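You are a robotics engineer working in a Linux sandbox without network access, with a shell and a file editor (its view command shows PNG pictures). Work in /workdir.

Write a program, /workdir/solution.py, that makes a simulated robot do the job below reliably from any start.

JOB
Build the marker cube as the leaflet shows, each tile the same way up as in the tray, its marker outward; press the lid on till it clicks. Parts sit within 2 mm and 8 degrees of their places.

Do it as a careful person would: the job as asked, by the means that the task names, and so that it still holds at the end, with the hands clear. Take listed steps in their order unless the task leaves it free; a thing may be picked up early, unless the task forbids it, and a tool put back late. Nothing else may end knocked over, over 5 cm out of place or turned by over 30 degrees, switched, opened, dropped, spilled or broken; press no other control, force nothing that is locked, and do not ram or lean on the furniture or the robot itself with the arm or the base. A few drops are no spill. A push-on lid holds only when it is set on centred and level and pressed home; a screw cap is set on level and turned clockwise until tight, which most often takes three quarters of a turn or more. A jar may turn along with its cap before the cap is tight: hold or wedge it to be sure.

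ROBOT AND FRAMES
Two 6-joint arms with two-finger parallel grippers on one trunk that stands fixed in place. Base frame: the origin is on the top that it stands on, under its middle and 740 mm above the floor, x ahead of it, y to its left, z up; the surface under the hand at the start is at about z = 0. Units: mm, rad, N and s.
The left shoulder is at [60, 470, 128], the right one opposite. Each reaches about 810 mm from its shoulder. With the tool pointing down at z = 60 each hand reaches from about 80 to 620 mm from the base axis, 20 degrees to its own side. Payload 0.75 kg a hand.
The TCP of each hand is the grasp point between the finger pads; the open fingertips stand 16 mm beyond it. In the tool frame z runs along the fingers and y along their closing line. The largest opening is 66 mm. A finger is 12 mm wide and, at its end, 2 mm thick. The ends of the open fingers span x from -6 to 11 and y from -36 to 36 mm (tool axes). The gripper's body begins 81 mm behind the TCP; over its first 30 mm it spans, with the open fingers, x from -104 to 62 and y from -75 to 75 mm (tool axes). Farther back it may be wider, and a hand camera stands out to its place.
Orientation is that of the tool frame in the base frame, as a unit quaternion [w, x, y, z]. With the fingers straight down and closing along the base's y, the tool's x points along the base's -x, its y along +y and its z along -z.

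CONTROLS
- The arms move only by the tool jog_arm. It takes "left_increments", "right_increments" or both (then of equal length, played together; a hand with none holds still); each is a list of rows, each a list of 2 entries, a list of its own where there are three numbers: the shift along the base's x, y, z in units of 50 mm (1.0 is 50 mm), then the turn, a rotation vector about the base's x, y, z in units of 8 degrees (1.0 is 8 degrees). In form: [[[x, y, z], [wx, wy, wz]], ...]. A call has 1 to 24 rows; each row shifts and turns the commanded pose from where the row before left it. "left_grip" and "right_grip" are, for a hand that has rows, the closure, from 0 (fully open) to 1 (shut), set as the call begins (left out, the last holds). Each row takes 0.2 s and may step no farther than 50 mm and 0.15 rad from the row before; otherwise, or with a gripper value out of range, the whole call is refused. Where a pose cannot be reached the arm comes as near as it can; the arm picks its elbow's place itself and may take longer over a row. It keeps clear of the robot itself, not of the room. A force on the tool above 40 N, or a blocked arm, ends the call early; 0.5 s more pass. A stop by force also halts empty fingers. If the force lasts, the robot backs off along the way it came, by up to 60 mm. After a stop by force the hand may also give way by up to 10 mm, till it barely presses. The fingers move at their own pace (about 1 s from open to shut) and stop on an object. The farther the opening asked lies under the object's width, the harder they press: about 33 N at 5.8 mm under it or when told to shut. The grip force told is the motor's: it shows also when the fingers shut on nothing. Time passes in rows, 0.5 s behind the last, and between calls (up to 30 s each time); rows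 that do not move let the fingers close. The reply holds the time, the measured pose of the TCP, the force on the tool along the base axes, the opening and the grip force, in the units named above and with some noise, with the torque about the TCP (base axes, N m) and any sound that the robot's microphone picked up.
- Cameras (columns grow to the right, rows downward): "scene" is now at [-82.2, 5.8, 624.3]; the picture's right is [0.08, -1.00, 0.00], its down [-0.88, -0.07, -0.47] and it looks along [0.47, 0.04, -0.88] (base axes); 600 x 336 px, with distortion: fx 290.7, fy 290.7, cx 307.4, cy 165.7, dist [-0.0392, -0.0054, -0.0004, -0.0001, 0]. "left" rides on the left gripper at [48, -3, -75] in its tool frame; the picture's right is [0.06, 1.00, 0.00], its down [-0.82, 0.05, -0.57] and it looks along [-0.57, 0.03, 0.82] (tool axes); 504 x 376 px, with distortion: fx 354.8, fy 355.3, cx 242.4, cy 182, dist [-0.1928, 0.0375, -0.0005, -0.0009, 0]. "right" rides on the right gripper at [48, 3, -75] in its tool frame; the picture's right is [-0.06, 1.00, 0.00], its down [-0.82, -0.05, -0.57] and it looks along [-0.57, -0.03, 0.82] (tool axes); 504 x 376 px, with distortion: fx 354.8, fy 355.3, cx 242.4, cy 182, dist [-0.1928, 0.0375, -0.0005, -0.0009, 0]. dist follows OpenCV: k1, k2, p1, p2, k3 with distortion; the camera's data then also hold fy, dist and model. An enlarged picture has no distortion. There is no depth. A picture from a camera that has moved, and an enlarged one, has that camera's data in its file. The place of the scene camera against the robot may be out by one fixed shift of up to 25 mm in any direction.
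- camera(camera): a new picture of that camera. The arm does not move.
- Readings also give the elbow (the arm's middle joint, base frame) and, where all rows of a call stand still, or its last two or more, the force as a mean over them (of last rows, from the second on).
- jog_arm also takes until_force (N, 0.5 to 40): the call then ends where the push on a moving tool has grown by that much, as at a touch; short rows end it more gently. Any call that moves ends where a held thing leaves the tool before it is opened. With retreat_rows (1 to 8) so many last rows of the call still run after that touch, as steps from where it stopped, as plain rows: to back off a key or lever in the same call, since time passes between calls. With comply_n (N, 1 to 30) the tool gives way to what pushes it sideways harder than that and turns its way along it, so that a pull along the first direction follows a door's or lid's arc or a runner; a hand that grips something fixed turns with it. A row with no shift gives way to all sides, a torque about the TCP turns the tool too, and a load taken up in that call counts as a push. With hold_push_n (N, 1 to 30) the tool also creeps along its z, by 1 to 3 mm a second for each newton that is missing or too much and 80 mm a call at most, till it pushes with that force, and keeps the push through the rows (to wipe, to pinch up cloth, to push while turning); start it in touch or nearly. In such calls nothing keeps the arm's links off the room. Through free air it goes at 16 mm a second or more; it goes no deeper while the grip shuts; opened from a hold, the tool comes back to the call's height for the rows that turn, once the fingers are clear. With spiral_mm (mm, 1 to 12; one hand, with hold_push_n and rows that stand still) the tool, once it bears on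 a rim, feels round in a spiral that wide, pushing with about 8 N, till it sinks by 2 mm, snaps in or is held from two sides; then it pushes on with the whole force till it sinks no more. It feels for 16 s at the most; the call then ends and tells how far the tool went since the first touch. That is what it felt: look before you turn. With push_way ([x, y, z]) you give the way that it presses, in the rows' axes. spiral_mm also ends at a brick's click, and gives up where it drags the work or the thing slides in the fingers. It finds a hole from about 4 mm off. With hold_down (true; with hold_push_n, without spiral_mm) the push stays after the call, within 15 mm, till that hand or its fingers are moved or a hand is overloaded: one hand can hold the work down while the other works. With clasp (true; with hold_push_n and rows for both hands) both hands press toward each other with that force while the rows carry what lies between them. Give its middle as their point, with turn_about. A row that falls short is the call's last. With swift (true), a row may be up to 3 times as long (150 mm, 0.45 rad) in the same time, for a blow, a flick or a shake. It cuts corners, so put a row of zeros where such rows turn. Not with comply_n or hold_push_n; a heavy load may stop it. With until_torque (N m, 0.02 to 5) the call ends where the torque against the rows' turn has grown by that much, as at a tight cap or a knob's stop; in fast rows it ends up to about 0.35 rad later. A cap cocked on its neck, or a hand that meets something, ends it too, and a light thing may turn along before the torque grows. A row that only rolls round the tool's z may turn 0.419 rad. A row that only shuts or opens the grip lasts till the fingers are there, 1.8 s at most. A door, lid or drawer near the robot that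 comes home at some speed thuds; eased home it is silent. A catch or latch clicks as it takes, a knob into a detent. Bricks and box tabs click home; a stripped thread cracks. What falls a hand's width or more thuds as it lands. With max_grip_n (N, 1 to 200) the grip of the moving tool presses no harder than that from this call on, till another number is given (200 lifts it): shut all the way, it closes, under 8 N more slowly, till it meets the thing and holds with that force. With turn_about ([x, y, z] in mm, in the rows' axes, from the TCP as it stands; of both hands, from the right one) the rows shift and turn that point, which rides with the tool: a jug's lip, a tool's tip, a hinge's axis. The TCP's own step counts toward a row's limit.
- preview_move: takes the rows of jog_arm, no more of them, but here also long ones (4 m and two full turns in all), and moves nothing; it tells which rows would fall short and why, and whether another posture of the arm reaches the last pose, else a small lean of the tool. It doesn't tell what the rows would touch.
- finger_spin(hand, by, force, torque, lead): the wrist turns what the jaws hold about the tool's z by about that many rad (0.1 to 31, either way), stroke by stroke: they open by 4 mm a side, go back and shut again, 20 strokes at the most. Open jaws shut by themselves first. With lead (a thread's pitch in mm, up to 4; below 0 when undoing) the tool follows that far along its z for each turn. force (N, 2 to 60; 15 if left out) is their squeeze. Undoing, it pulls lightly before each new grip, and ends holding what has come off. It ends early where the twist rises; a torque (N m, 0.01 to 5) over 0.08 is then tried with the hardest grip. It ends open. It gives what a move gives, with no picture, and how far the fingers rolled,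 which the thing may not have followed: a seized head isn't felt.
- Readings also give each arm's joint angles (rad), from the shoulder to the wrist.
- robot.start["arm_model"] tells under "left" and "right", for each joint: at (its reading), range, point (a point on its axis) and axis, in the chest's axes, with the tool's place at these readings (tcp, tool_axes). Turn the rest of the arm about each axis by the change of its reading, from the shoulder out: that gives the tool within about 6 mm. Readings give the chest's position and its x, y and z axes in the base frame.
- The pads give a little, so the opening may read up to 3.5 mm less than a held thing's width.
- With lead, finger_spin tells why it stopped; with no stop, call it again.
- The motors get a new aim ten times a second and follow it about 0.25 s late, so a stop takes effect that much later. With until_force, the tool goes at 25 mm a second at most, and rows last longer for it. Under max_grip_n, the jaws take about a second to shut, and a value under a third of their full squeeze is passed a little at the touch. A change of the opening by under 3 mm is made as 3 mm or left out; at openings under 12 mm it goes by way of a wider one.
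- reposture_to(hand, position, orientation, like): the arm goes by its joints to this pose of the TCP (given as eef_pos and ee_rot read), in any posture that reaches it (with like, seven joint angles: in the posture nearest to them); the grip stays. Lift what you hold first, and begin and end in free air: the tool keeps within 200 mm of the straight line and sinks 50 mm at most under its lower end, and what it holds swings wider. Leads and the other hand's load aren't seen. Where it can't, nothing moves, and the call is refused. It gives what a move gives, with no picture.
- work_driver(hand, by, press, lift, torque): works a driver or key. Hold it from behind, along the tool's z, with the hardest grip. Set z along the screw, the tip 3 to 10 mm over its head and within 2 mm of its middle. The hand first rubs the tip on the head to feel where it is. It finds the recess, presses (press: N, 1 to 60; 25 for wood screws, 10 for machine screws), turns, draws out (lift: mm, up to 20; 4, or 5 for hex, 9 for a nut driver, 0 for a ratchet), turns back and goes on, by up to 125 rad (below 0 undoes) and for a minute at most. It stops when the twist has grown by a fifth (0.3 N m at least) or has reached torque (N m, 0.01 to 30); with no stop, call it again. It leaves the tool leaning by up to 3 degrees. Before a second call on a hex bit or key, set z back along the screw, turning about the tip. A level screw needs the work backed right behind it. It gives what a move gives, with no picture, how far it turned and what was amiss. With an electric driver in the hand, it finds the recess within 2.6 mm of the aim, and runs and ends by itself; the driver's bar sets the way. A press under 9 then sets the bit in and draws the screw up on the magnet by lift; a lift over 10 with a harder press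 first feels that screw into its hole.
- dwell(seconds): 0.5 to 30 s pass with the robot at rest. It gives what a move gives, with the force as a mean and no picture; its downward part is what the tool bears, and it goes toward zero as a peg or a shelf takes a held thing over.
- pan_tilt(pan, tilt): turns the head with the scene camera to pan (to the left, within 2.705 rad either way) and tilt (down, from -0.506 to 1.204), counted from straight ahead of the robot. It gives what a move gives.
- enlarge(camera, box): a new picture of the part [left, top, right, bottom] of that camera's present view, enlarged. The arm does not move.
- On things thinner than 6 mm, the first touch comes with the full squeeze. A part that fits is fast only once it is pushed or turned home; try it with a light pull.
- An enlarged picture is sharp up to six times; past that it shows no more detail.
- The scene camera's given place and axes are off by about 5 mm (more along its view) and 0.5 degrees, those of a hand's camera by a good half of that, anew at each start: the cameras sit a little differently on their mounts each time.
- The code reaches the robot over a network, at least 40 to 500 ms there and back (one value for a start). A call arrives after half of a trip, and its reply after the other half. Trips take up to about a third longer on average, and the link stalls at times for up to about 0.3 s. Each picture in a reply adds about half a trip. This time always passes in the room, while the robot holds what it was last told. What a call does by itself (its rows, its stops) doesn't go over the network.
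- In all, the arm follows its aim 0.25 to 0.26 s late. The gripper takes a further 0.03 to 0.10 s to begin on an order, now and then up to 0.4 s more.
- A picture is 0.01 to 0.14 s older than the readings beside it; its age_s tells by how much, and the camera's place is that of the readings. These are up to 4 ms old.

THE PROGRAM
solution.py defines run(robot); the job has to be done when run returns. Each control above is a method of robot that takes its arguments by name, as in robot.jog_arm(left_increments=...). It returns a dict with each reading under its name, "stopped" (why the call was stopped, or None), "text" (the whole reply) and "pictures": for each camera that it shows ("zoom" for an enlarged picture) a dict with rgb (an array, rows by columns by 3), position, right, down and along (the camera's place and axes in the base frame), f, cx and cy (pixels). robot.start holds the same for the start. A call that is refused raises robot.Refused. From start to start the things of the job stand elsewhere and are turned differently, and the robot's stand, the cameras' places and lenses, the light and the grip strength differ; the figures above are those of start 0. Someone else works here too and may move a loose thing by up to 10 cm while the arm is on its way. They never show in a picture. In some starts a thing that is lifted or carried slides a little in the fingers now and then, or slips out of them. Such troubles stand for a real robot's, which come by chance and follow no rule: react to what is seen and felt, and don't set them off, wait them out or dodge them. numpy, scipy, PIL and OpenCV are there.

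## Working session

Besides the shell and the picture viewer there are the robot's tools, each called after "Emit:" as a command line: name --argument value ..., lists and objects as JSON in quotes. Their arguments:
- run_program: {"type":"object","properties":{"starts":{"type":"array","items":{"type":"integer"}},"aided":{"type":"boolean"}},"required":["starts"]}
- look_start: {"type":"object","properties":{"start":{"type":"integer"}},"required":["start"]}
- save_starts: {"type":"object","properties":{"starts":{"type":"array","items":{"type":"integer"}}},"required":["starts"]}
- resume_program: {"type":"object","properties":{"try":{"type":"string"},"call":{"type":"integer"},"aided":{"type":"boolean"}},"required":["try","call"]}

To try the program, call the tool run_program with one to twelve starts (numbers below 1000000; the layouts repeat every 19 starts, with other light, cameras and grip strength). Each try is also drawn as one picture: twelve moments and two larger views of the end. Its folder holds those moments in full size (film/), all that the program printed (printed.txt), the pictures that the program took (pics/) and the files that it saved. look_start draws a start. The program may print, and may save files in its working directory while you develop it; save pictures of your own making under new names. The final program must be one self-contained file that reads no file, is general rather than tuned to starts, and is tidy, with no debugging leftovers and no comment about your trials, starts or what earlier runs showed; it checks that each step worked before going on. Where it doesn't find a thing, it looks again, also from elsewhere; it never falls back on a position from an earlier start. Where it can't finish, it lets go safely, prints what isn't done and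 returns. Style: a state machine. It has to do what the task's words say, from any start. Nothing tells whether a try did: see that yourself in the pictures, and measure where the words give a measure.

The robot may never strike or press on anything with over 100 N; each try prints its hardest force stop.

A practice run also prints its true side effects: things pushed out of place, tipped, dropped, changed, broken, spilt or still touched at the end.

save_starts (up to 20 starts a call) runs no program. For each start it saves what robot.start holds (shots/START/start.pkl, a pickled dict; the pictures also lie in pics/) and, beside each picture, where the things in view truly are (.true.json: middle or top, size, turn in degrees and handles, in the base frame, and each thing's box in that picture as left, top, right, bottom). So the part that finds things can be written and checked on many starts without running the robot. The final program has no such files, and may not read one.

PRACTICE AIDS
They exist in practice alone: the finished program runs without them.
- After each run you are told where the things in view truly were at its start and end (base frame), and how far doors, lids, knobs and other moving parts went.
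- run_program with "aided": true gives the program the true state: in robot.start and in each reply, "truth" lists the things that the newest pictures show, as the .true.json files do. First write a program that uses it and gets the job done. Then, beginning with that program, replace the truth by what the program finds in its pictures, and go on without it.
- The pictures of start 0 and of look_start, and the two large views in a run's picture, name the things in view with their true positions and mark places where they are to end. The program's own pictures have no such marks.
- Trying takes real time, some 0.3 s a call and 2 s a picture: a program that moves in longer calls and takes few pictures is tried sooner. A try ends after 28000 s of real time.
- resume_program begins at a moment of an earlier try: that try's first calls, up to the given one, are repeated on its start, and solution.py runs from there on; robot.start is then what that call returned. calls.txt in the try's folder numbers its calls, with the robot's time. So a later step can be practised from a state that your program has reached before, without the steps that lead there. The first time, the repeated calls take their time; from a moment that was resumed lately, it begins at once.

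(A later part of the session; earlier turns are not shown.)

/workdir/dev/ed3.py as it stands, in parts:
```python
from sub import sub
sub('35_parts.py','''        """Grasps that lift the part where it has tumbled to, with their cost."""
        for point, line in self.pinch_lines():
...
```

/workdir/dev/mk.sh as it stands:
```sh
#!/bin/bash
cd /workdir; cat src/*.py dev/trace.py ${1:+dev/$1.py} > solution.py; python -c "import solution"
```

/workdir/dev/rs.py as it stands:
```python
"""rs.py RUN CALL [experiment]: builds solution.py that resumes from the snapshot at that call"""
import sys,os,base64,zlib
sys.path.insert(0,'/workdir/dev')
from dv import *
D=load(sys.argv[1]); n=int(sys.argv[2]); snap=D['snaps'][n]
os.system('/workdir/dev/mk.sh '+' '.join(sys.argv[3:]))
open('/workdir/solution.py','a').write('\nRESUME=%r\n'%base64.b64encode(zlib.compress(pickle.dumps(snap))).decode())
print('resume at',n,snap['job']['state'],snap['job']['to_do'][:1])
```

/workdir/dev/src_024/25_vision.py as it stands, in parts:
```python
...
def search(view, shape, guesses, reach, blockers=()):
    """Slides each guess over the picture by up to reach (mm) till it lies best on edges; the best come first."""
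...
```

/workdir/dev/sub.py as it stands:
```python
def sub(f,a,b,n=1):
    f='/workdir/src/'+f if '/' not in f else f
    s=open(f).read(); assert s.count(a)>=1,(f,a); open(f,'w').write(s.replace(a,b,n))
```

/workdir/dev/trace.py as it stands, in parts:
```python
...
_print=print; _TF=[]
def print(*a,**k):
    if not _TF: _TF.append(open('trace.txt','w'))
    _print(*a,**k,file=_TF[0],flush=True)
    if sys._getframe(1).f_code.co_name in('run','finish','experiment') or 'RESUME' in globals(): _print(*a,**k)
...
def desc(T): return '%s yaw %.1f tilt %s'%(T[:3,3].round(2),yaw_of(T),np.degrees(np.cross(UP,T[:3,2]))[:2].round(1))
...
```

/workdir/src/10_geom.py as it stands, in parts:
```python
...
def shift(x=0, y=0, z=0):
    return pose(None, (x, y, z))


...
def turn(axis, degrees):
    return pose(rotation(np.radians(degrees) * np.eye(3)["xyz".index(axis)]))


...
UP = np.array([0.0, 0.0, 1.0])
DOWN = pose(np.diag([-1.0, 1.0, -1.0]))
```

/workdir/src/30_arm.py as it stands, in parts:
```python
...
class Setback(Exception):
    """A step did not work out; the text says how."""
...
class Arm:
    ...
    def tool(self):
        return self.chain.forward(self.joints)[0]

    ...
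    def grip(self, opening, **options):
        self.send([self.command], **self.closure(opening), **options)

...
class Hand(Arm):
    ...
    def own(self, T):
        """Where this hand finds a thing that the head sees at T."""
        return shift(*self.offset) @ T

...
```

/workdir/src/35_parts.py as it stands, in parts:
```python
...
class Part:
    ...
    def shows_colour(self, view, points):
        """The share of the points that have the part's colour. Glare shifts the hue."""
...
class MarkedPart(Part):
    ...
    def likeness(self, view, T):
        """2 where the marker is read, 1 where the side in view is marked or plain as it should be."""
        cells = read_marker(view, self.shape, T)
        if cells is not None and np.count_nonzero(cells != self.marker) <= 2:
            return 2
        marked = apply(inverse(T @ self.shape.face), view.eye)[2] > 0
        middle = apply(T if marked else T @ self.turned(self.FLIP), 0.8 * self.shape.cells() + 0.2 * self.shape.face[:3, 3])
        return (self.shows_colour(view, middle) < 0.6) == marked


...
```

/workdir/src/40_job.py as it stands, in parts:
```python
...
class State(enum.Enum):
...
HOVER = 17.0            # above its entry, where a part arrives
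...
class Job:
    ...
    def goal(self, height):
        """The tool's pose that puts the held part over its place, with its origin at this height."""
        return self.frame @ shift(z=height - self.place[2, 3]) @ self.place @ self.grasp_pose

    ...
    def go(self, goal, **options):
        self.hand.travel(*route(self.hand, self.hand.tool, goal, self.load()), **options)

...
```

Emit:
resume_program --try "024_start59" --call 224

```text
start 59: the program crashed; ended at 343 s after 4 calls; force stops 0; side effects: none; picture: runs/025_start59/film.png
truly, at the start (base frame, mm): cube frame middle [164.0, -20.0, 25.0], turned -120.0 degrees; brass ballast middle [134.0, 162.0, 11.0], turned -151.0 degrees; rubber damper middle [93.0, 232.0, 9.0], turned -90.0 degrees; motion sensor middle [185.0, 232.0, 9.0], turned -90.0 degrees; red marker tile middle [190.0, -148.0, 26.0], turned -90.0 degrees; green marker tile middle [100.0, -232.0, 26.0], turned -90.0 degrees; yellow marker tile middle [190.0, -232.0, 26.0], turned -90.0 degrees; orange marker tile middle [100.0, -148.0, 26.0], turned -90.0 degrees; cube lid middle [107.0, 73.0, 9.0], turned -90.0 degrees; marker cube leaflet middle [468.0, 23.0, 133.0], turned -96.0 degrees; cube core tray middle [145.0, 190.0, 6.0], turned -90.0 degrees; marker tile tray middle [145.0, -190.0, 7.0], turned -90.0 degrees
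truly, at the end (base frame, mm): cube frame middle [162.0, -17.0, 25.0], turned -120.0 degrees; red marker tile middle [142.0, -5.0, 28.0], turned -120.0 degrees; green marker tile middle [150.0, -38.0, 28.0], turned -31.0 degrees; cube lid middle [161.0, -12.0, 56.0], turned -120.0 degrees; marker tile tray middle [145.0, -191.0, 7.0], turned -90.0 degrees; cube core tray middle [145.0, 190.0, 6.0], turned -90.0 degrees; marker cube leaflet middle [468.0, 23.0, 133.0], turned -96.0 degrees
224 RECOVER lid t=338
226 INSPECT lid t=341
      228 find_at_place Cube q 0.84 [157.66 -16.93  -1.86] yaw -120.9 tilt [0.2 0.2]
      228 INSPECTED q 0.29 colour 0.75 [-0.14 -0.02 -3.23] yaw -2.0 tilt [-0.1  1.3]
      228 INSPECTED q 0.05 colour 0.75 [ 0.01 -0.    1.07] yaw 0.6 tilt [ 0.1 -0.2]
      228 INSPECTED q 0.06 colour 0.75 [-0.02 -0.    3.23] yaw -0.9 tilt [0.1 0.2]
      228 <genexpr> Plate q 1.00 [155.9  -11.3   54.41] yaw -120.3 tilt [9.  2.1]
      228 <genexpr> Plate q 1.00 [155.9  -11.3   54.41] yaw -120.3 tilt [9.  2.1]
Traceback (most recent call last):
  File "solution.py", line 1924, in run
    globals().get('experiment',Job.run)(job)
    ~~~~~~~~~~~~~~~~~~~~~~~~~~~~~~~~~~~^^^^^
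  File "solution.py", line 1932, in experiment
    try: job.state=getattr(job,job.state.name.lower())()
                   ~~~~~~~~~~~~~~~~~~~~~~~~~~~~~~~~~~~^^
  File "solution.py", line 1895, in g
    r=f(self,*a,**k)
  File "solution.py", line 1723, in inspect
    T = recognise(view, part, part.tumbled((2, 16, 30, 43, 55)), self.frame[:3, 3], 60)
  File "solution.py", line 1913, in g
    n=len(LOG[-1]['tracks']); r=f(*a,**k); qs=[round(t['q'],2) for t in LOG[-1]['tracks'][n:]]
                                ~^^^^^^^^
  File "solution.py", line 1241, in recognise
    T = part.identify(view, track(view, part.shape, guess, 8, 6, part.covers(guess))[0])
  File "solution.py", line 974, in identify
    rated = [(self.likeness(view, T @ symmetry), T @ symmetry) for symmetry in self.symmetries()]
              ~~~~~~~~~~~~~^^^^^^^^^^^^^^^^^^^^
  File "solution.py", line 1130, in likeness
    return super().likeness(view, T) - self.shape.faces(apply(inverse(T), view.eye))
           ~~~~~~~~~~~~~~~~~~~~~~~~~~^~~~~~~~~~~~~~~~~~~~~~~~~~~~~~~~~~~~~~~~~~~~~~~
TypeError: numpy boolean subtract, the `-` operator, is not supported, use the bitwise_xor, the `^` operator, or the logical_xor function instead.
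```

```bash
cd /workdir/dev && python - <<'EOF'
from sub import sub
sub('35_parts.py','        return (self.shows_colour(view, middle) < 0.6) == marked\n','        return int((self.shows_colour(view, middle) < 0.6) == marked)\n')
EOF
cat > drop.py <<'EOF'


# ---- dev: drop injection ----
DROPPED=set(); _carry=Job.carry
def _dropping(self):
    part,hand=self.part,self.hand
    rng=np.random.default_rng([int(abs(self.link.robot.start['left_eef_pos'][0])*10) if 'left_eef_pos' in self.link.robot.start else 1,len(self.to_do),SEED])
    if part.name in DROPPED or rng.random()>SHARE: return _carry(self)
    DROPPED.add(part.name)
    self.frame=hand.own(self.overview); goal=self.goal(part.ENTRY+HOVER)
    mode=rng.choice(MODES)
    if mode=='frame': T=shift(*rng.normal(0,9,2),2)@goal
    else:
        t=rng.uniform(0.2,0.9); T=goal.copy(); T[:2,3]=(1-t)*hand.tool[:2,3]+t*goal[:2,3]; T[0,3]=max(T[0,3],150)
        if mode=='tilt':
            T=shift(rng.uniform(230,280),hand.sign*rng.uniform(40,150),90)@turn('x',-hand.sign*rng.uniform(35,80))@turn('z',rng.choice([0,90*hand.sign]))@DOWN
    print('DROP',part.name,mode,desc(T))
    self.go(T); hand.grip(hand.opening+7,rest=5)
    raise Setback('dropped on purpose')
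Job.carry=_dropping
_finish=Job.finish
def _skipping(self):
    if not self.to_do: return _finish(self)
    _print('GAVE UP',self.part.name); print('GAVE UP',self.part.name)
    rest=self.to_do[1:]; _finish(self)
    self.to_do=rest; self.setbacks,self.presses,self.failed,self.lifted,self.meeting=0,0,None,False,None
    return State.SURVEY if rest else State.DONE
Job.finish=_skipping
SEED,SHARE,MODES=0,1.0,['frame','route','tilt']
MOST_SETBACKS=6
EOF
cd ..; python dev/rs.py /workdir/runs/024_start59 224 stop
```

```text
resume at 224 ('@state', 'RECOVER') [('@part', 'lid')]
```

Emit:
resume_program --try "024_start59" --call 224

```text
start 59: the program ran to its end; ended at 393 s after 39 calls; force stops 0; side effects: none; picture: runs/026_start59/film.png
truly, at the start (base frame, mm): cube frame middle [164.0, -20.0, 25.0], turned -120.0 degrees; brass ballast middle [134.0, 162.0, 11.0], turned -151.0 degrees; rubber damper middle [93.0, 232.0, 9.0], turned -90.0 degrees; motion sensor middle [185.0, 232.0, 9.0], turned -90.0 degrees; red marker tile middle [190.0, -148.0, 26.0], turned -90.0 degrees; green marker tile middle [100.0, -232.0, 26.0], turned -90.0 degrees; yellow marker tile middle [190.0, -232.0, 26.0], turned -90.0 degrees; orange marker tile middle [100.0, -148.0, 26.0], turned -90.0 degrees; cube lid middle [107.0, 73.0, 9.0], turned -90.0 degrees; marker cube leaflet middle [468.0, 23.0, 133.0], turned -96.0 degrees; cube core tray middle [145.0, 190.0, 6.0], turned -90.0 degrees; marker tile tray middle [145.0, -190.0, 7.0], turned -90.0 degrees
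truly, at the end (base frame, mm): cube frame middle [163.0, -18.0, 25.0], turned -121.0 degrees; brass ballast middle [163.0, -18.0, 13.0], turned -173.0 degrees; rubber damper middle [163.0, -18.0, 25.0], turned -126.0 degrees; motion sensor middle [163.0, -18.0, 34.0], turned -121.0 degrees; red marker tile middle [142.0, -6.0, 28.0], turned -121.0 degrees; green marker tile middle [151.0, -38.0, 28.0], turned -31.0 degrees; orange marker tile middle [175.0, 3.0, 28.0], turned 149.0 degrees; cube lid middle [163.0, -18.0, 50.0], turned -121.0 degrees; marker tile tray middle [145.0, -191.0, 7.0], turned -90.0 degrees; cube core tray middle [145.0, 190.0, 6.0], turned -90.0 degrees; marker cube leaflet middle [468.0, 23.0, 133.0], turned -96.0 degrees
5] yaw -2.0 tilt [0.3 1.4]
      228 INSPECTED q 0.21 colour 0.75 [-0.14  0.18 -3.12] yaw -0.6 tilt [1.2 0.9]
      228 INSPECTED q 0.05 colour 0.75 [-0.03  0.    2.94] yaw -1.0 tilt [0.1 0.3]
      228 <genexpr> Plate q 1.00 [155.99 -11.35  54.27] yaw -120.3 tilt [8.9 2.1]
      228 <genexpr> Plate q 1.00 [155.99 -11.35  54.27] yaw -120.3 tilt [8.9 2.1]
      228 recognise [1.0, 1.0, 1.0, 1.0, 1.0, 1.0, 1.0, 1.0, 1.0, 1.0, 1.0, 1.0, 0.23, 0.27, 1.0, 1.0, 1.0, 1.0, 1.0, 0.28, 0.24, 1.0, 0.39, 1.0, 1.0] [155.99 -11.35  54.27] yaw -120.3 tilt [8.9 2.1]
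228 PLAN lid t=343
   [229 preview_move] None ['right hand would fall short: row 2, 3, 4, 5, 6 (row 2: the arm would meet the other arm; short by 94.0 mm and 0.14 rad; no clear posture reaches the last pose from here; it does with the tool turned by [0.506, 0.122, 0.0] rad about the base axes)']
   [230 preview_move] None ['right hand would fall short: row 4, 5, 6, 7, 8, 9 (row 4: the arm would meet the other arm; short by 20.0 mm and 0.209 rad; no clear posture reaches the last pose from here; it does with the tool turned by [0.506, 0.122, 0.0] rad about the base axes)']
   plan left  source [162.2  -11.    56.77] yaw -120.3 tilt [8.9 2.1] tool yaw -30 tip [ -0.  -13.    1.5] place yaw -31 pitch 0
231 APPROACH lid t=343
      233 recognise [1.0] [155.94 -11.31  54.53] yaw -120.3 tilt [9.1 2.4]
      235 approach Plate q 1.00 [155.89 -11.15  54.28] yaw -120.3 tilt [8.9 2.3]
235 GRASP lid t=352
   settle 2 left [-0.38 -0.65  2.35]
240 CARRY lid t=360
      242 best_frame [0.74] [157.67 -17.23  -2.46] yaw -120.9 tilt [ 0.5 -0.1]
242 ENGAGE lid t=362
   244 in frame [ 2.68 -0.01 21.4 ] yaw -0.6 tilt [ 0.7 -0.8] z 71.40 F [-2.3, 5.3, 1.7] tip [  0.15 -13.28   3.44]
   settle 4 left [-0.05 -1.09  4.86]
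   250 in frame [ 0.21 -0.19  1.15] yaw -0.0 tilt [-0.6  0.9] z 51.15 F [-1.3, 10.5, 1.6] tip [  0.17 -13.29   3.47]
250 RELEASE lid t=372
   252 in frame [0.34 0.02 0.98] yaw -0.1 tilt [0.4 0.1] z 50.98 F [2.2, -19.7, 1.3] tip [  0.15 -13.3    3.41]
253 INSPECT lid t=376
      255 find_at_place Cube q 0.91 [157.92 -17.2   -0.5 ] yaw -121.0 tilt [0.3 0.7]
      255 INSPECTED q 1.00 colour 1.00 [ 0.36 -0.16 -0.13] yaw 0.1 tilt [0.7 0.4]
255 PRESS lid t=378
   settle 0 left [ 1.56 -1.94 14.31]
   [259 jog_arm] None ['heard: snap']
261 INSPECT lid t=390
      263 find_at_place Cube q 0.87 [158.1  -17.84  -1.9 ] yaw -120.9 tilt [0.4 0.1]
      263 INSPECTED q 1.00 colour 1.00 [ 0.07 -0.3  -0.28] yaw 0.1 tilt [ 0.2 -0. ]
```

```bash
cd /workdir && dev/mk.sh drop && cat dev/brief.py
```

```text
"""brief.py RUNPREFIX: condensed printed.txt"""
import sys,glob,re,os
for d in sorted(glob.glob('/workdir/runs/%s*'%sys.argv[1]),key=lambda p:int(p.split('start')[-1])):
    print('=====',d.split('/')[-1]); prev=0
    for l in open(d+'/trace.txt' if os.path.exists(d+'/trace.txt') else d+'/printed.txt'):
        l=l.rstrip()
        if 'preview_move' in l: prev+=1; continue
        m=re.search(r'settle (\d+)',l)
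        keep=re.match(r'[a-zA-Z]',l) or l.startswith('   [') or ' track_' in l or 'RECOVER' in l or (m and int(m.group(1))>6) or 'Traceback' in l
        if l.startswith('   plan'): keep=len(sys.argv)>2 or prev; l='   plan(%d refused) '%prev+re.sub(r'tilt \[.*?\]','',l[8:]); prev=0
        if 'SURVEY' in l and len(sys.argv)>2: keep=True
        m=re.search(r'INSPECTED q (\S+) colour (\S+) \[(.*?)\]',l)
        if m:
            e=[float(v) for v in m.group(3).split()]; keep=float(m.group(1))<0.7 or float(m.group(2))<0.7 or max(abs(e[0]),abs(e[1]))>1.2 or e[2]>1.5
        if keep: print(l[:170])
```

Emit:
run_program --starts '[1,2,3]'

```text
start 1: the program ran to its end; ended at 1086 s after 587 calls; force stops 0; side effects: none; picture: runs/027_start1/film.png
truly, at the start (base frame, mm): cube frame middle [154.0, -27.0, 25.0], turned -72.0 degrees; brass ballast middle [63.0, 128.0, 11.0], turned -56.0 degrees; rubber damper middle [43.0, 232.0, 9.0], turned -90.0 degrees; motion sensor middle [135.0, 232.0, 9.0], turned -90.0 degrees; red marker tile middle [140.0, -148.0, 26.0], turned -90.0 degrees; green marker tile middle [50.0, -232.0, 26.0], turned -90.0 degrees; yellow marker tile middle [140.0, -232.0, 26.0], turned -90.0 degrees; orange marker tile middle [50.0, -148.0, 26.0], turned -90.0 degrees; cube lid middle [149.0, 134.0, 11.0], turned 60.0 degrees; marker cube leaflet middle [415.0, -56.0, 133.0], turned -96.0 degrees; marker tile tray middle [95.0, -190.0, 7.0], turned -90.0 degrees; cube core tray middle [95.0, 190.0, 6.0], turned -90.0 degrees
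truly, at the end (base frame, mm): cube frame middle [137.0, -15.0, 25.0], turned -58.0 degrees; brass ballast middle [137.0, -15.0, 13.0], turned -128.0 degrees; rubber damper middle [91.0, 16.0, 5.0], turned 54.0 degrees; red marker tile middle [117.0, -27.0, 28.0], turned -58.0 degrees; green marker tile middle [186.0, -43.0, 20.0], turned -58.0 degrees; orange marker tile middle [125.0, 6.0, 28.0], turned -148.0 degrees; cube lid middle [137.0, -15.0, 50.0], turned -58.0 degrees; cube core tray middle [95.0, 190.0, 6.0], turned -90.0 degrees; marker tile tray middle [95.0, -190.0, 7.0], turned -90.0 degrees; marker cube leaflet middle [415.0, -56.0, 133.0], turned -96.0 degrees
carry: dropped on purpose
inspect: the brass ballast is not at its place
carry: dropped on purpose
hand_over: the fingers hold something other than the rubber damper
plan: no hand can bring the rubber damper to its place
plan: no hand can bring the rubber damper to its place
GAVE UP rubber damper
not fitted: rubber damper, motion sensor, red tile, green tile, yellow tile, orange tile, lid
carry: dropped on purpose
grasp: the fingers hold something other than the motion sensor
plan: no hand can bring the motion sensor to its place
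GAVE UP motion sensor
not fitted: motion sensor, red tile, green tile, yellow tile, orange tile, lid
carry: dropped on purpose
carry: dropped on purpose
inspect: the green tile is not at its place
plan: no hand can bring the green tile to its place
inspect: the green tile is not at its place
plan: no hand can bring the green tile to its place
inspect: the green tile is not at its place
GAVE UP green tile
not fitted: green tile, yellow tile, orange tile, lid
carry: dropped on purpose
inspect: the yellow tile is not at its place
GAVE UP yellow tile
not fitted: yellow tile, orange tile, lid
carry: dropped on purpose
inspect: the orange tile is not at its place
carry: the frame is not where it was
engage: the frame is not where it was
engage: the frame is not where it was
carry: dropped on purpose
the cube is built

start 2: the program ran to its end; ended at 1110 s after 860 calls; force stops 1, the hardest at 43 N; side effects: none; picture: runs/027_start2/film.png
truly, at the start (base frame, mm): cube frame middle [164.0, -20.0, 25.0], turned -120.0 degrees; brass ballast middle [134.0, 162.0, 11.0], turned -152.0 degrees; rubber damper middle [93.0, 232.0, 9.0], turned -90.0 degrees; motion sensor middle [185.0, 232.0, 9.0], turned -90.0 degrees; red marker tile middle [190.0, -148.0, 26.0], turned -90.0 degrees; green marker tile middle [100.0, -232.0, 26.0], turned -90.0 degrees; yellow marker tile middle [190.0, -232.0, 26.0], turned -90.0 degrees; orange marker tile middle [100.0, -148.0, 26.0], turned -90.0 degrees; cube lid middle [107.0, 73.0, 9.0], turned -90.0 degrees; marker cube leaflet middle [468.0, 23.0, 133.0], turned -96.0 degrees; cube core tray middle [145.0, 190.0, 6.0], turned -90.0 degrees; marker tile tray middle [145.0, -190.0, 7.0], turned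 -90.0 degrees
truly, at the end (base frame, mm): cube frame middle [150.0, -39.0, 25.0], turned 161.0 degrees; brass ballast middle [150.0, -39.0, 13.0], turned 106.0 degrees; rubber damper middle [150.0, -38.0, 25.0], turned 145.0 degrees; motion sensor middle [149.0, -38.0, 34.0], turned -125.0 degrees; red marker tile middle [72.0, -51.0, 2.0], turned -168.0 degrees; green marker tile middle [142.0, -61.0, 28.0], turned -19.0 degrees; yellow marker tile middle [172.0, -46.0, 28.0], turned 71.0 degrees; orange marker tile middle [158.0, -80.0, 21.0], turned 163.0 degrees; cube lid middle [153.0, 2.0, 27.0], turned -124.0 degrees; cube core tray middle [145.0, 190.0, 6.0], turned -90.0 degrees; marker tile tray middle [145.0, -191.0, 7.0], turned -90.0 degrees; marker cube leaflet middle [468.0, 23.0, 133.0], turned -96.0 degrees
carry: stopped in row 7 (left hand): the force on the tool passed its limit at 43 N (the readings are from after the stop); the commanded pose is now the measured one
approach: the rubber damper is not where it was
carry: dropped on purpose
carry: dropped on purpose
inspect: the motion sensor is not at its place
carry: dropped on purpose
inspect: the red tile is not at its place
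plan: no hand can bring the red tile to its place
inspect: the red tile is not at its place
plan: no hand can bring the red tile to its place
inspect: the red tile is not at its place
GAVE UP red tile
not fitted: red tile, green tile, yellow tile, orange tile, lid
carry: dropped on purpose
inspect: the green tile is not at its place
carry: dropped on purpose
inspect: the yellow tile is not at its place
plan: no hand can bring the yellow tile to its place
carry: dropped on purpose
inspect: the orange tile is not at its place
approach: the orange tile is not where it was
inspect: the orange tile is not at its place
approach: the orange tile is not where it was
inspect: the orange tile is not at its place
GAVE UP orange tile
not fitted: orange tile, lid
carry: dropped on purpose
inspect: the lid is not at its place
approach: the lid is not where it was
plan: no hand can bring the lid to its place
GAVE UP lid
not fitted: lid

start 3: the program ran to its end; ended at 814 s after 480 calls; force stops 0; side effects: none; picture: runs/027_start3/film.png
truly, at the start (base frame, mm): cube frame middle [211.0, -24.0, 25.0], turned -75.0 degrees; brass ballast middle [121.0, 119.0, 11.0], turned 102.0 degrees; rubber damper middle [93.0, 232.0, 9.0], turned -90.0 degrees; motion sensor middle [185.0, 232.0, 9.0], turned -90.0 degrees; red marker tile middle [190.0, -148.0, 26.0], turned -90.0 degrees; green marker tile middle [100.0, -232.0, 26.0], turned -90.0 degrees; yellow marker tile middle [190.0, -232.0, 26.0], turned -90.0 degrees; orange marker tile middle [100.0, -148.0, 26.0], turned -90.0 degrees; cube lid middle [188.0, 165.0, 11.0], turned -179.0 degrees; marker cube leaflet middle [454.0, -63.0, 133.0], turned -96.0 degrees; marker tile tray middle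 [145.0, -190.0, 7.0], turned -90.0 degrees; cube core tray middle [145.0, 190.0, 6.0], turned -90.0 degrees
truly, at the end (base frame, mm): cube frame middle [209.0, -24.0, 25.0], turned -75.0 degrees; brass ballast middle [209.0, -24.0, 13.0], turned 86.0 degrees; rubber damper middle [209.0, -24.0, 25.0], turned -50.0 degrees; red marker tile middle [186.0, -53.0, 20.0], turned 9.0 degrees; green marker tile middle [252.0, 2.0, 5.0], turned -177.0 degrees; yellow marker tile middle [275.0, -13.0, 6.0], turned -172.0 degrees; orange marker tile middle [152.0, -46.0, 20.0], turned -157.0 degrees; cube lid middle [209.0, -24.0, 50.0], turned -75.0 degrees; marker tile tray middle [145.0, -190.0, 7.0], turned -90.0 degrees; cube core tray middle [145.0, 190.0, 6.0], turned -90.0 degrees; marker cube leaflet middle [454.0, -63.0, 133.0], turned -96.0 degrees
carry: dropped on purpose
inspect: the brass ballast is not at its place
carry: dropped on purpose
carry: dropped on purpose
carry: dropped on purpose
plan: no hand can bring the red tile to its place
plan: no hand can bring the red tile to its place
GAVE UP red tile
not fitted: red tile, green tile, yellow tile, orange tile, lid
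carry: dropped on purpose
plan: no hand can bring the green tile to its place
plan: no hand can bring the green tile to its place
GAVE UP green tile
not fitted: green tile, yellow tile, orange tile, lid
carry: dropped on purpose
inspect: the yellow tile is not at its place
hand_over: the yellow tile is not in the fingers as it was
hand_over: the yellow tile is not in the fingers as it was
hand_over: the yellow tile is not in the fingers as it was
hand_over: the yellow tile is not in the fingers as it was
GAVE UP yellow tile
not fitted: yellow tile, orange tile, lid
carry: dropped on purpose
plan: no hand can bring the orange tile to its place
plan: no hand can bring the orange tile to its place
GAVE UP orange tile
not fitted: orange tile, lid
carry: dropped on purpose
inspect: the lid is not at its place
the cube is built
```

```bash
cd /workdir && cat > dev/dt.py <<'EOF'
"""dt.py RUN [part words]: trace of a drop run, condensed"""
import sys,re,glob
for d in sorted(glob.glob('/workdir/runs/%s*'%sys.argv[1])):
    print('=====',d.split('/')[-1]); prev=[]; cur=''; on=False
    for l in open(d+'/trace.txt'):
        l=l.rstrip()
        m=re.match(r'\d+ [A-Z_]+ (.*) t=',l)
        if m and m.group(1)!=cur: cur=m.group(1); on=False
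        if l.startswith('DROP'): on=True
        if not on or len(sys.argv)>2 and not any(w in cur for w in sys.argv[2:]): continue
        if 'preview_move' in l:
            m=re.search(r"(\w+) hand would.*?\(row \d+: (.*?);",l); prev.append(m.group(1)[0]+':'+m.group(2)[-22:] if m else '?'); continue
        if prev: print('      refused',{k:prev.count(k) for k in set(prev)}); prev=[]
        if any(w in l for w in('INSPECTED','genexpr','in frame','RECOVER','RELEASE','best_frame')) or re.search('settle [0-5] ',l) or ' find_at_place Cube q 0.[6-9]' in l: continue
        m=re.search(r'recognise \[(.*?)\]',l)
        if m:
            q=[float(x) for x in m.group(1).split(',') if x.strip()]; l=l.replace(m.group(1),'%d: %s'%(len(q),sorted(q)[::-1][:2]))
            if not q: continue
        print(l[:150])
EOF
python dev/dt.py 027_start1 damper sensor green yellow; grep -B3 -A3 "43 N" runs/027_start2/trace.txt | cut -c1-200 | head -12
```

```text
===== 027_start1
DROP rubber damper frame [153.66 -22.9   81.27] yaw -162.3 tilt [-0.3  0.2]
carry: dropped on purpose
80 INSPECT rubber damper t=125
      82 find_at_place Cube q 0.88 [155.58 -26.43   0.96] yaw -72.2 tilt [-0.1  0. ]
      82 recognise [25: [1.0, 1.0]] [136.65 -14.36  32.63] yaw 72.0 tilt [17.4 53.6]
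82 PLAN rubber damper t=126
   plan right MEET source [145.64 -18.01  31.33] yaw 72.0 tilt [17.4 53.6] tool yaw 162 tip [ 0.   -2.95  3.97] place yaw -162 pitch 80
85 SIGHT_FRAME rubber damper t=136
89 SURVEY rubber damper t=143
      93 recognise [25: [0.33, 0.31]] None
      97 recognise [25: [0.39, 0.38]] None
      101 recognise [25: [0.36, 0.36]] None
      105 recognise [14: [0.34, 0.33]] None
      109 recognise [25: [0.44, 0.44]] None
      110 recognise [25: [0.28, 0.28]] None
      119 recognise [25: [0.27, 0.27]] None
124 INSPECT rubber damper t=218
      126 find_at_place Cube q 0.87 [147.4  -22.94  -3.4 ] yaw -72.1 tilt [ 0.1 -0. ]
      126 recognise [25: [0.81, 0.81]] [128.34 -10.95  28.36] yaw 72.0 tilt [17.5 53.6]
126 PLAN rubber damper t=223
      refused {'l:uld meet the other arm': 2}
   plan right MEET source [144.67 -17.76  31.48] yaw 72.0 tilt [17.5 53.6] tool yaw 162 tip [ 0.   -2.95  3.97] place yaw -162 pitch 80
129 APPROACH rubber damper t=223
      132 recognise [1: [0.97]] [128.69 -10.57  28.03] yaw 72.9 tilt [16.7 53.9]
      134 approach Ring q 0.85 [128.77 -11.47  28.44] yaw 72.2 tilt [17.3 53.8]
134 GRASP rubber damper t=238
138 HAND_OVER rubber damper t=245
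      142 close_in Ring q 0.88 [251.9  -10.16 183.87] yaw 179.1 tilt [-32.9 -14.4]
      144 close_in Ring q 0.71 [251.02  -8.74 186.34] yaw -178.8 tilt [-33.8 -17.4]
      146 close_in Ring q 0.80 [250.91  -8.84 187.37] yaw -178.8 tilt [-34.1 -17.4]
hand_over: the fingers hold something other than the rubber damper
157 SURVEY rubber damper t=287
162 PLAN rubber damper t=294
plan: no hand can bring the rubber damper to its place
163 SURVEY rubber damper t=297
164 PLAN rubber damper t=297
plan: no hand can bring the rubber damper to its place
GAVE UP rubber damper
164 FINISH rubber damper t=297
not fitted: rubber damper, motion sensor, red tile, green tile, yellow tile, orange tile, lid
DROP motion sensor frame [175.67 -18.97  81.43] yaw -162.2 tilt [-0.2 -0.2]
carry: dropped on purpose
185 INSPECT motion sensor t=337
      187 find_at_place Cube q 0.84 [155.39 -26.08   0.99] yaw -72.1 tilt [-0.1  0.1]
      187 recognise [25: [0.77, 0.77]] [172.66 -19.87  14.33] yaw 114.0 tilt [-14.9  36.9]
187 PLAN motion sensor t=339
   plan left  source [181.64 -23.52  13.04] yaw 114.0 tilt [-14.9  36.9] tool yaw 26 tip [0.  0.  2.5] place yaw 18 pitch 0
188 APPROACH motion sensor t=339
      190 recognise [1: [0.91]] [170.93 -19.44  15.  ] yaw 116.1 tilt [-13.5  34.5]
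      192 approach Ring q 0.93 [170.06 -18.83  15.6 ] yaw 119.8 tilt [-20.1  34.8]
192 GRASP motion sensor t=350
grasp: the fingers hold something other than the motion sensor
201 INSPECT motion sensor t=365
      203 find_at_place Cube q 0.12 [143.48 -21.44  -3.68] yaw -70.5 tilt [-1.   0.2]
      203 recognise [25: [0.78, 0.77]] [150.02  -6.23  14.21] yaw 137.1 tilt [-28.8  28.6]
203 PLAN motion sensor t=368
plan: no hand can bring the motion sensor to its place
205 INSPECT motion sensor t=376
      207 find_at_place Cube q 0.12 [146.33 -21.08  -7.22] yaw -70.7 tilt [-0.3 -0.5]
      207 recognise [25: [0.84, 0.81]] [150.71  -5.85  12.25] yaw 140.4 tilt [-28.5  28.6]
GAVE UP motion sensor
207 FINISH motion sensor t=378
not fitted: motion sensor, red tile, green tile, yellow tile, orange tile, lid
DROP green tile frame [144.27 -55.57 110.08] yaw -54.1 tilt [-0.   0.2]
carry: dropped on purpose
299 INSPECT green tile t=538
      301 find_at_place Cube q 0.78 [129.15 -14.24  -3.38] yaw -53.7 tilt [-0.1 -0.4]
inspect: the green tile is not at its place
303 SURVEY green tile t=545
      307 recognise [25: [1.0, 0.7]] [171.31 -57.67  32.01] yaw 66.3 tilt [-27.9  50. ]
307 PLAN green tile t=551
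plan: no hand can bring the green tile to its place
309 INSPECT green tile t=559
      311 find_at_place Cube q 0.76 [129.31 -14.52  -3.25] yaw -53.7 tilt [-0.2 -0.4]
inspect: the green tile is not at its place
313 SURVEY green tile t=570
      317 recognise [25: [1.0, 0.72]] [171.44 -57.71  31.82] yaw 70.0 tilt [-27.9  50. ]
317 PLAN green tile t=576
plan: no hand can bring the green tile to its place
319 INSPECT green tile t=585
      321 find_at_place Cube q 0.77 [128.81 -14.27  -3.33] yaw -53.7 tilt [-0.1 -0.3]
inspect: the green tile is not at its place
GAVE UP green tile
321 FINISH green tile t=590
not fitted: green tile, yellow tile, orange tile, lid
DROP yellow tile frame [145.13   2.01 109.09] yaw 36.4 tilt [-0.5 -0.2]
carry: dropped on purpose
339 INSPECT yellow tile t=627
      341 find_at_place Cube q 0.59 [128.3  -14.39  -3.37] yaw -53.7 tilt [ 0.1 -0.3]
      341 recognise [25: [0.48, 0.36]] None
inspect: the yellow tile is not at its place
343 SURVEY yellow tile t=639
      348 recognise [25: [0.79, 0.78]] [170.8    5.55  26.75] yaw 57.6 tilt [34.9 45.2]
348 PLAN yellow tile t=648
   plan left MEET source [171.38   5.53  25.53] yaw 57.6 tilt [34.9 45.2] tool yaw 52 tip [ 2.25 -1.98 22.  ] place yaw 175 pitch 0
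349 APPROACH yellow tile t=648
      351 recognise [25: [0.63, 0.63]] [152.99  44.54  21.95] yaw 23.5 tilt [53.3 21.1]
351 PLAN yellow tile t=662
   plan left MEET source [160.37  40.04  20.88] yaw 23.5 tilt [53.3 21.1] tool yaw 22 tip [ 2.18 -2.06 22.  ] place yaw 173 pitch 0
352 APPROACH yellow tile t=662
      354 recognise [25: [1.0, 1.0]] [185.35  35.73   3.6 ] yaw 93.7 tilt [-3.7 57.1]
354 PLAN yellow tile t=670
   plan left MEET source [192.73  31.24   2.54] yaw 93.7 tilt [-3.7 57.1] tool yaw 4 tip [ 0.   -2.72 10.1 ] place yaw -144 pitch -88
355 APPROACH yellow tile t=670
      357 recognise [1: [1.0]] [184.82  35.81   4.47] yaw 93.4 tilt [-3.4 57.1]
      359 approach Plate q 1.00 [184.51  35.66   4.29] yaw 93.3 tilt [-3.3 57.2]
359 GRASP yellow tile t=679
363 HAND_OVER yellow tile t=686
      367 close_in Plate q 0.94 [229.05  18.97 172.65] yaw -0.3 tilt [40.  14.2]
      369 close_in Plate q 1.00 [228.48  19.36 172.75] yaw 0.0 tilt [39.9 14.6]
      371 close_in Plate q 1.00 [228.42  19.76 172.36] yaw 0.0 tilt [40.  14.5]
378 PLAN yellow tile t=716
   plan right  source [191.89  31.16   3.23] yaw 93.3 tilt [-3.3 57.2] tool yaw -14 tip [ 0.25  0.46 28.46] place yaw -143 pitch 0
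379 CARRY yellow tile t=716
382 ENGAGE yellow tile t=723
      393 track_frame Cube q 0.64 [128.56 -14.73  -3.16] yaw -54.0 tilt [ 0.2 -0.3]
394 INSPECT yellow tile t=738
      396 find_at_place Cube q 0.66 [128.55 -14.77  -3.4 ] yaw -54.0 tilt [ 0.3 -0.5]
396 PRESS yellow tile t=739
402 INSPECT yellow tile t=750
      404 find_at_place Cube q 0.68 [128.69 -13.95  -3.24] yaw -54.0 tilt [ 0.4 -0.5]
404 PRESS yellow tile t=751
410 INSPECT yellow tile t=762
      412 find_at_place Cube q 0.67 [128.56 -13.79  -3.33] yaw -53.9 tilt [ 0.3 -0.4]
412 PRESS yellow tile t=764
419 INSPECT yellow tile t=775
      421 find_at_place Cube q 0.70 [128.86 -13.65  -3.05] yaw -53.9 tilt [ 0.2 -0.4]
421 PRESS yellow tile t=776
428 INSPECT yellow tile t=788
      430 find_at_place Cube q 0.69 [129.09 -13.    -3.3 ] yaw -54.0 tilt [ 0.2 -0.5]
GAVE UP yellow tile
430 FINISH yellow tile t=790
not fitted: yellow tile, orange tile, lid
18 GRASP brass ballast t=29
   settle 1 left [-0.41 -0.48  0.53]
DROP brass ballast tilt [248.08 128.38  90.  ] yaw -90.0 tilt [56.4  0. ]
   [24 jog_arm] stopped in row 7 (left hand): the force on the tool passed its limit at 43 N (the readings are from after the stop); the commanded pose is now the measured one ['stops so far: 1, the h
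carry: stopped in row 7 (left hand): the force on the tool passed its limit at 43 N (the readings are from after the stop); the commanded pose is now the measured one
24 RECOVER brass ballast t=45
   [25 jog_arm] None ['stops so far: 1, the hardest at 43 N']
25 SURVEY brass ballast t=46
   [26 jog_arm] None ['stops so far: 1, the hardest at 43 N']
   [27 reposture_to] None ['stops so far: 1, the hardest at 43 N']
      28 best_frame [0.65] [158.19 -17.83  22.05] yaw -29.7 tilt [0.3 0. ]
28 PLAN brass ballast t=53
```

```bash
cd /workdir/dev && cat ov.py; sed -n '/^379 CARRY/,/^402 INSPECT/p' ../runs/027_start1/trace.txt | cut -c1-170; python ov.py ../runs/027_start1 82 134 146 192 203 307 341 371 396
```

```text
"""ov.py run call... : overlays of logged tracks -> dev/a.png"""
import sys,pickle,glob,numpy as np,cv2
sys.path.insert(0,'/workdir'); sys.path.insert(0,'/workdir/dev')
from dv import *
def overlay(D,n,scale=1.0):
    e=D['log'][n-1]; p=list(e['reply']['pictures'].values())[0]; v=View(p); items=[]
    for t in e['tracks']:
        v.pose=t['pose']; v.eye=v.pose[:3,3]; v.blockers=t['vb']; items.append((t['shape'],t['T'],t['blockers']))
    im=draw(v,items,scale); cv2.putText(im,'%d '%n+' '.join('%.2f'%t['q'] for t in e['tracks']),(3,14),0,0.5,(255,255,0),1); return im
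if __name__=='__main__':
    D=load(sys.argv[1]); ns=[]
    for a in sys.argv[2:]:
        if '-' in a: lo,hi=map(int,a.split('-')); ns+=[n for n in range(lo,min(hi,len(D['log']))+1) if D['log'][n-1]['reply'].get('pictures')]
        else: ns.append(int(a))
    tile_up([overlay(D,n,1.0 if len(ns)>4 else 1.5) for n in ns],cols=3 if len(ns)>4 else 2)
379 CARRY yellow tile t=716
      382 best_frame [0.72] [128.51 -14.25  -3.19] yaw -54.0 tilt [ 0.3 -0.3]
382 ENGAGE yellow tile t=723
   384 in frame [ 0.43 -0.03 48.51] yaw -0.0 tilt [-0.  0.] z 54.51 F [0.7, 2.0, 6.2] tip [ 0.06  0.49 28.24]
   settle 5 left [0.32 1.05 4.62]
   391 in frame [-0.15  0.01 38.35] yaw 0.0 tilt [0.8 0.7] z 44.35 F [-0.3, -2.1, 4.1] tip [ 0.06  0.51 28.24]
391 RELEASE yellow tile t=733
      393 track_frame Cube q 0.64 [128.56 -14.73  -3.16] yaw -54.0 tilt [ 0.2 -0.3]
   393 in frame [-0.16 -0.02 17.52] yaw 0.0 tilt [-0.   0.2] z 23.52 F [0.8, 2.4, 7.0] tip [ 0.03  0.43 28.39]
394 INSPECT yellow tile t=738
      396 find_at_place Cube q 0.66 [128.55 -14.77  -3.4 ] yaw -54.0 tilt [ 0.3 -0.5]
      396 INSPECTED q 0.17 colour 1.00 [-0.01 -0.21  1.25] yaw -0.4 tilt [-0.4  0. ]
      396 INSPECTED q 0.26 colour 1.00 [-0.08  0.3   5.58] yaw -0.4 tilt [1.1 0.2]
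      396 INSPECTED q 0.41 colour 1.00 [-0.1   0.3   8.92] yaw -0.1 tilt [1.2 0.3]
      396 INSPECTED q 0.40 colour 1.00 [-0.09  0.34  8.81] yaw -0.1 tilt [1.2 0.3]
      396 INSPECTED q 0.99 colour 1.00 [-0.06 -0.13 17.09] yaw -0.0 tilt [0.5 0.3]
396 PRESS yellow tile t=739
   settle 0 left [-0.16  1.15  3.35]
402 INSPECT yellow tile t=750
```

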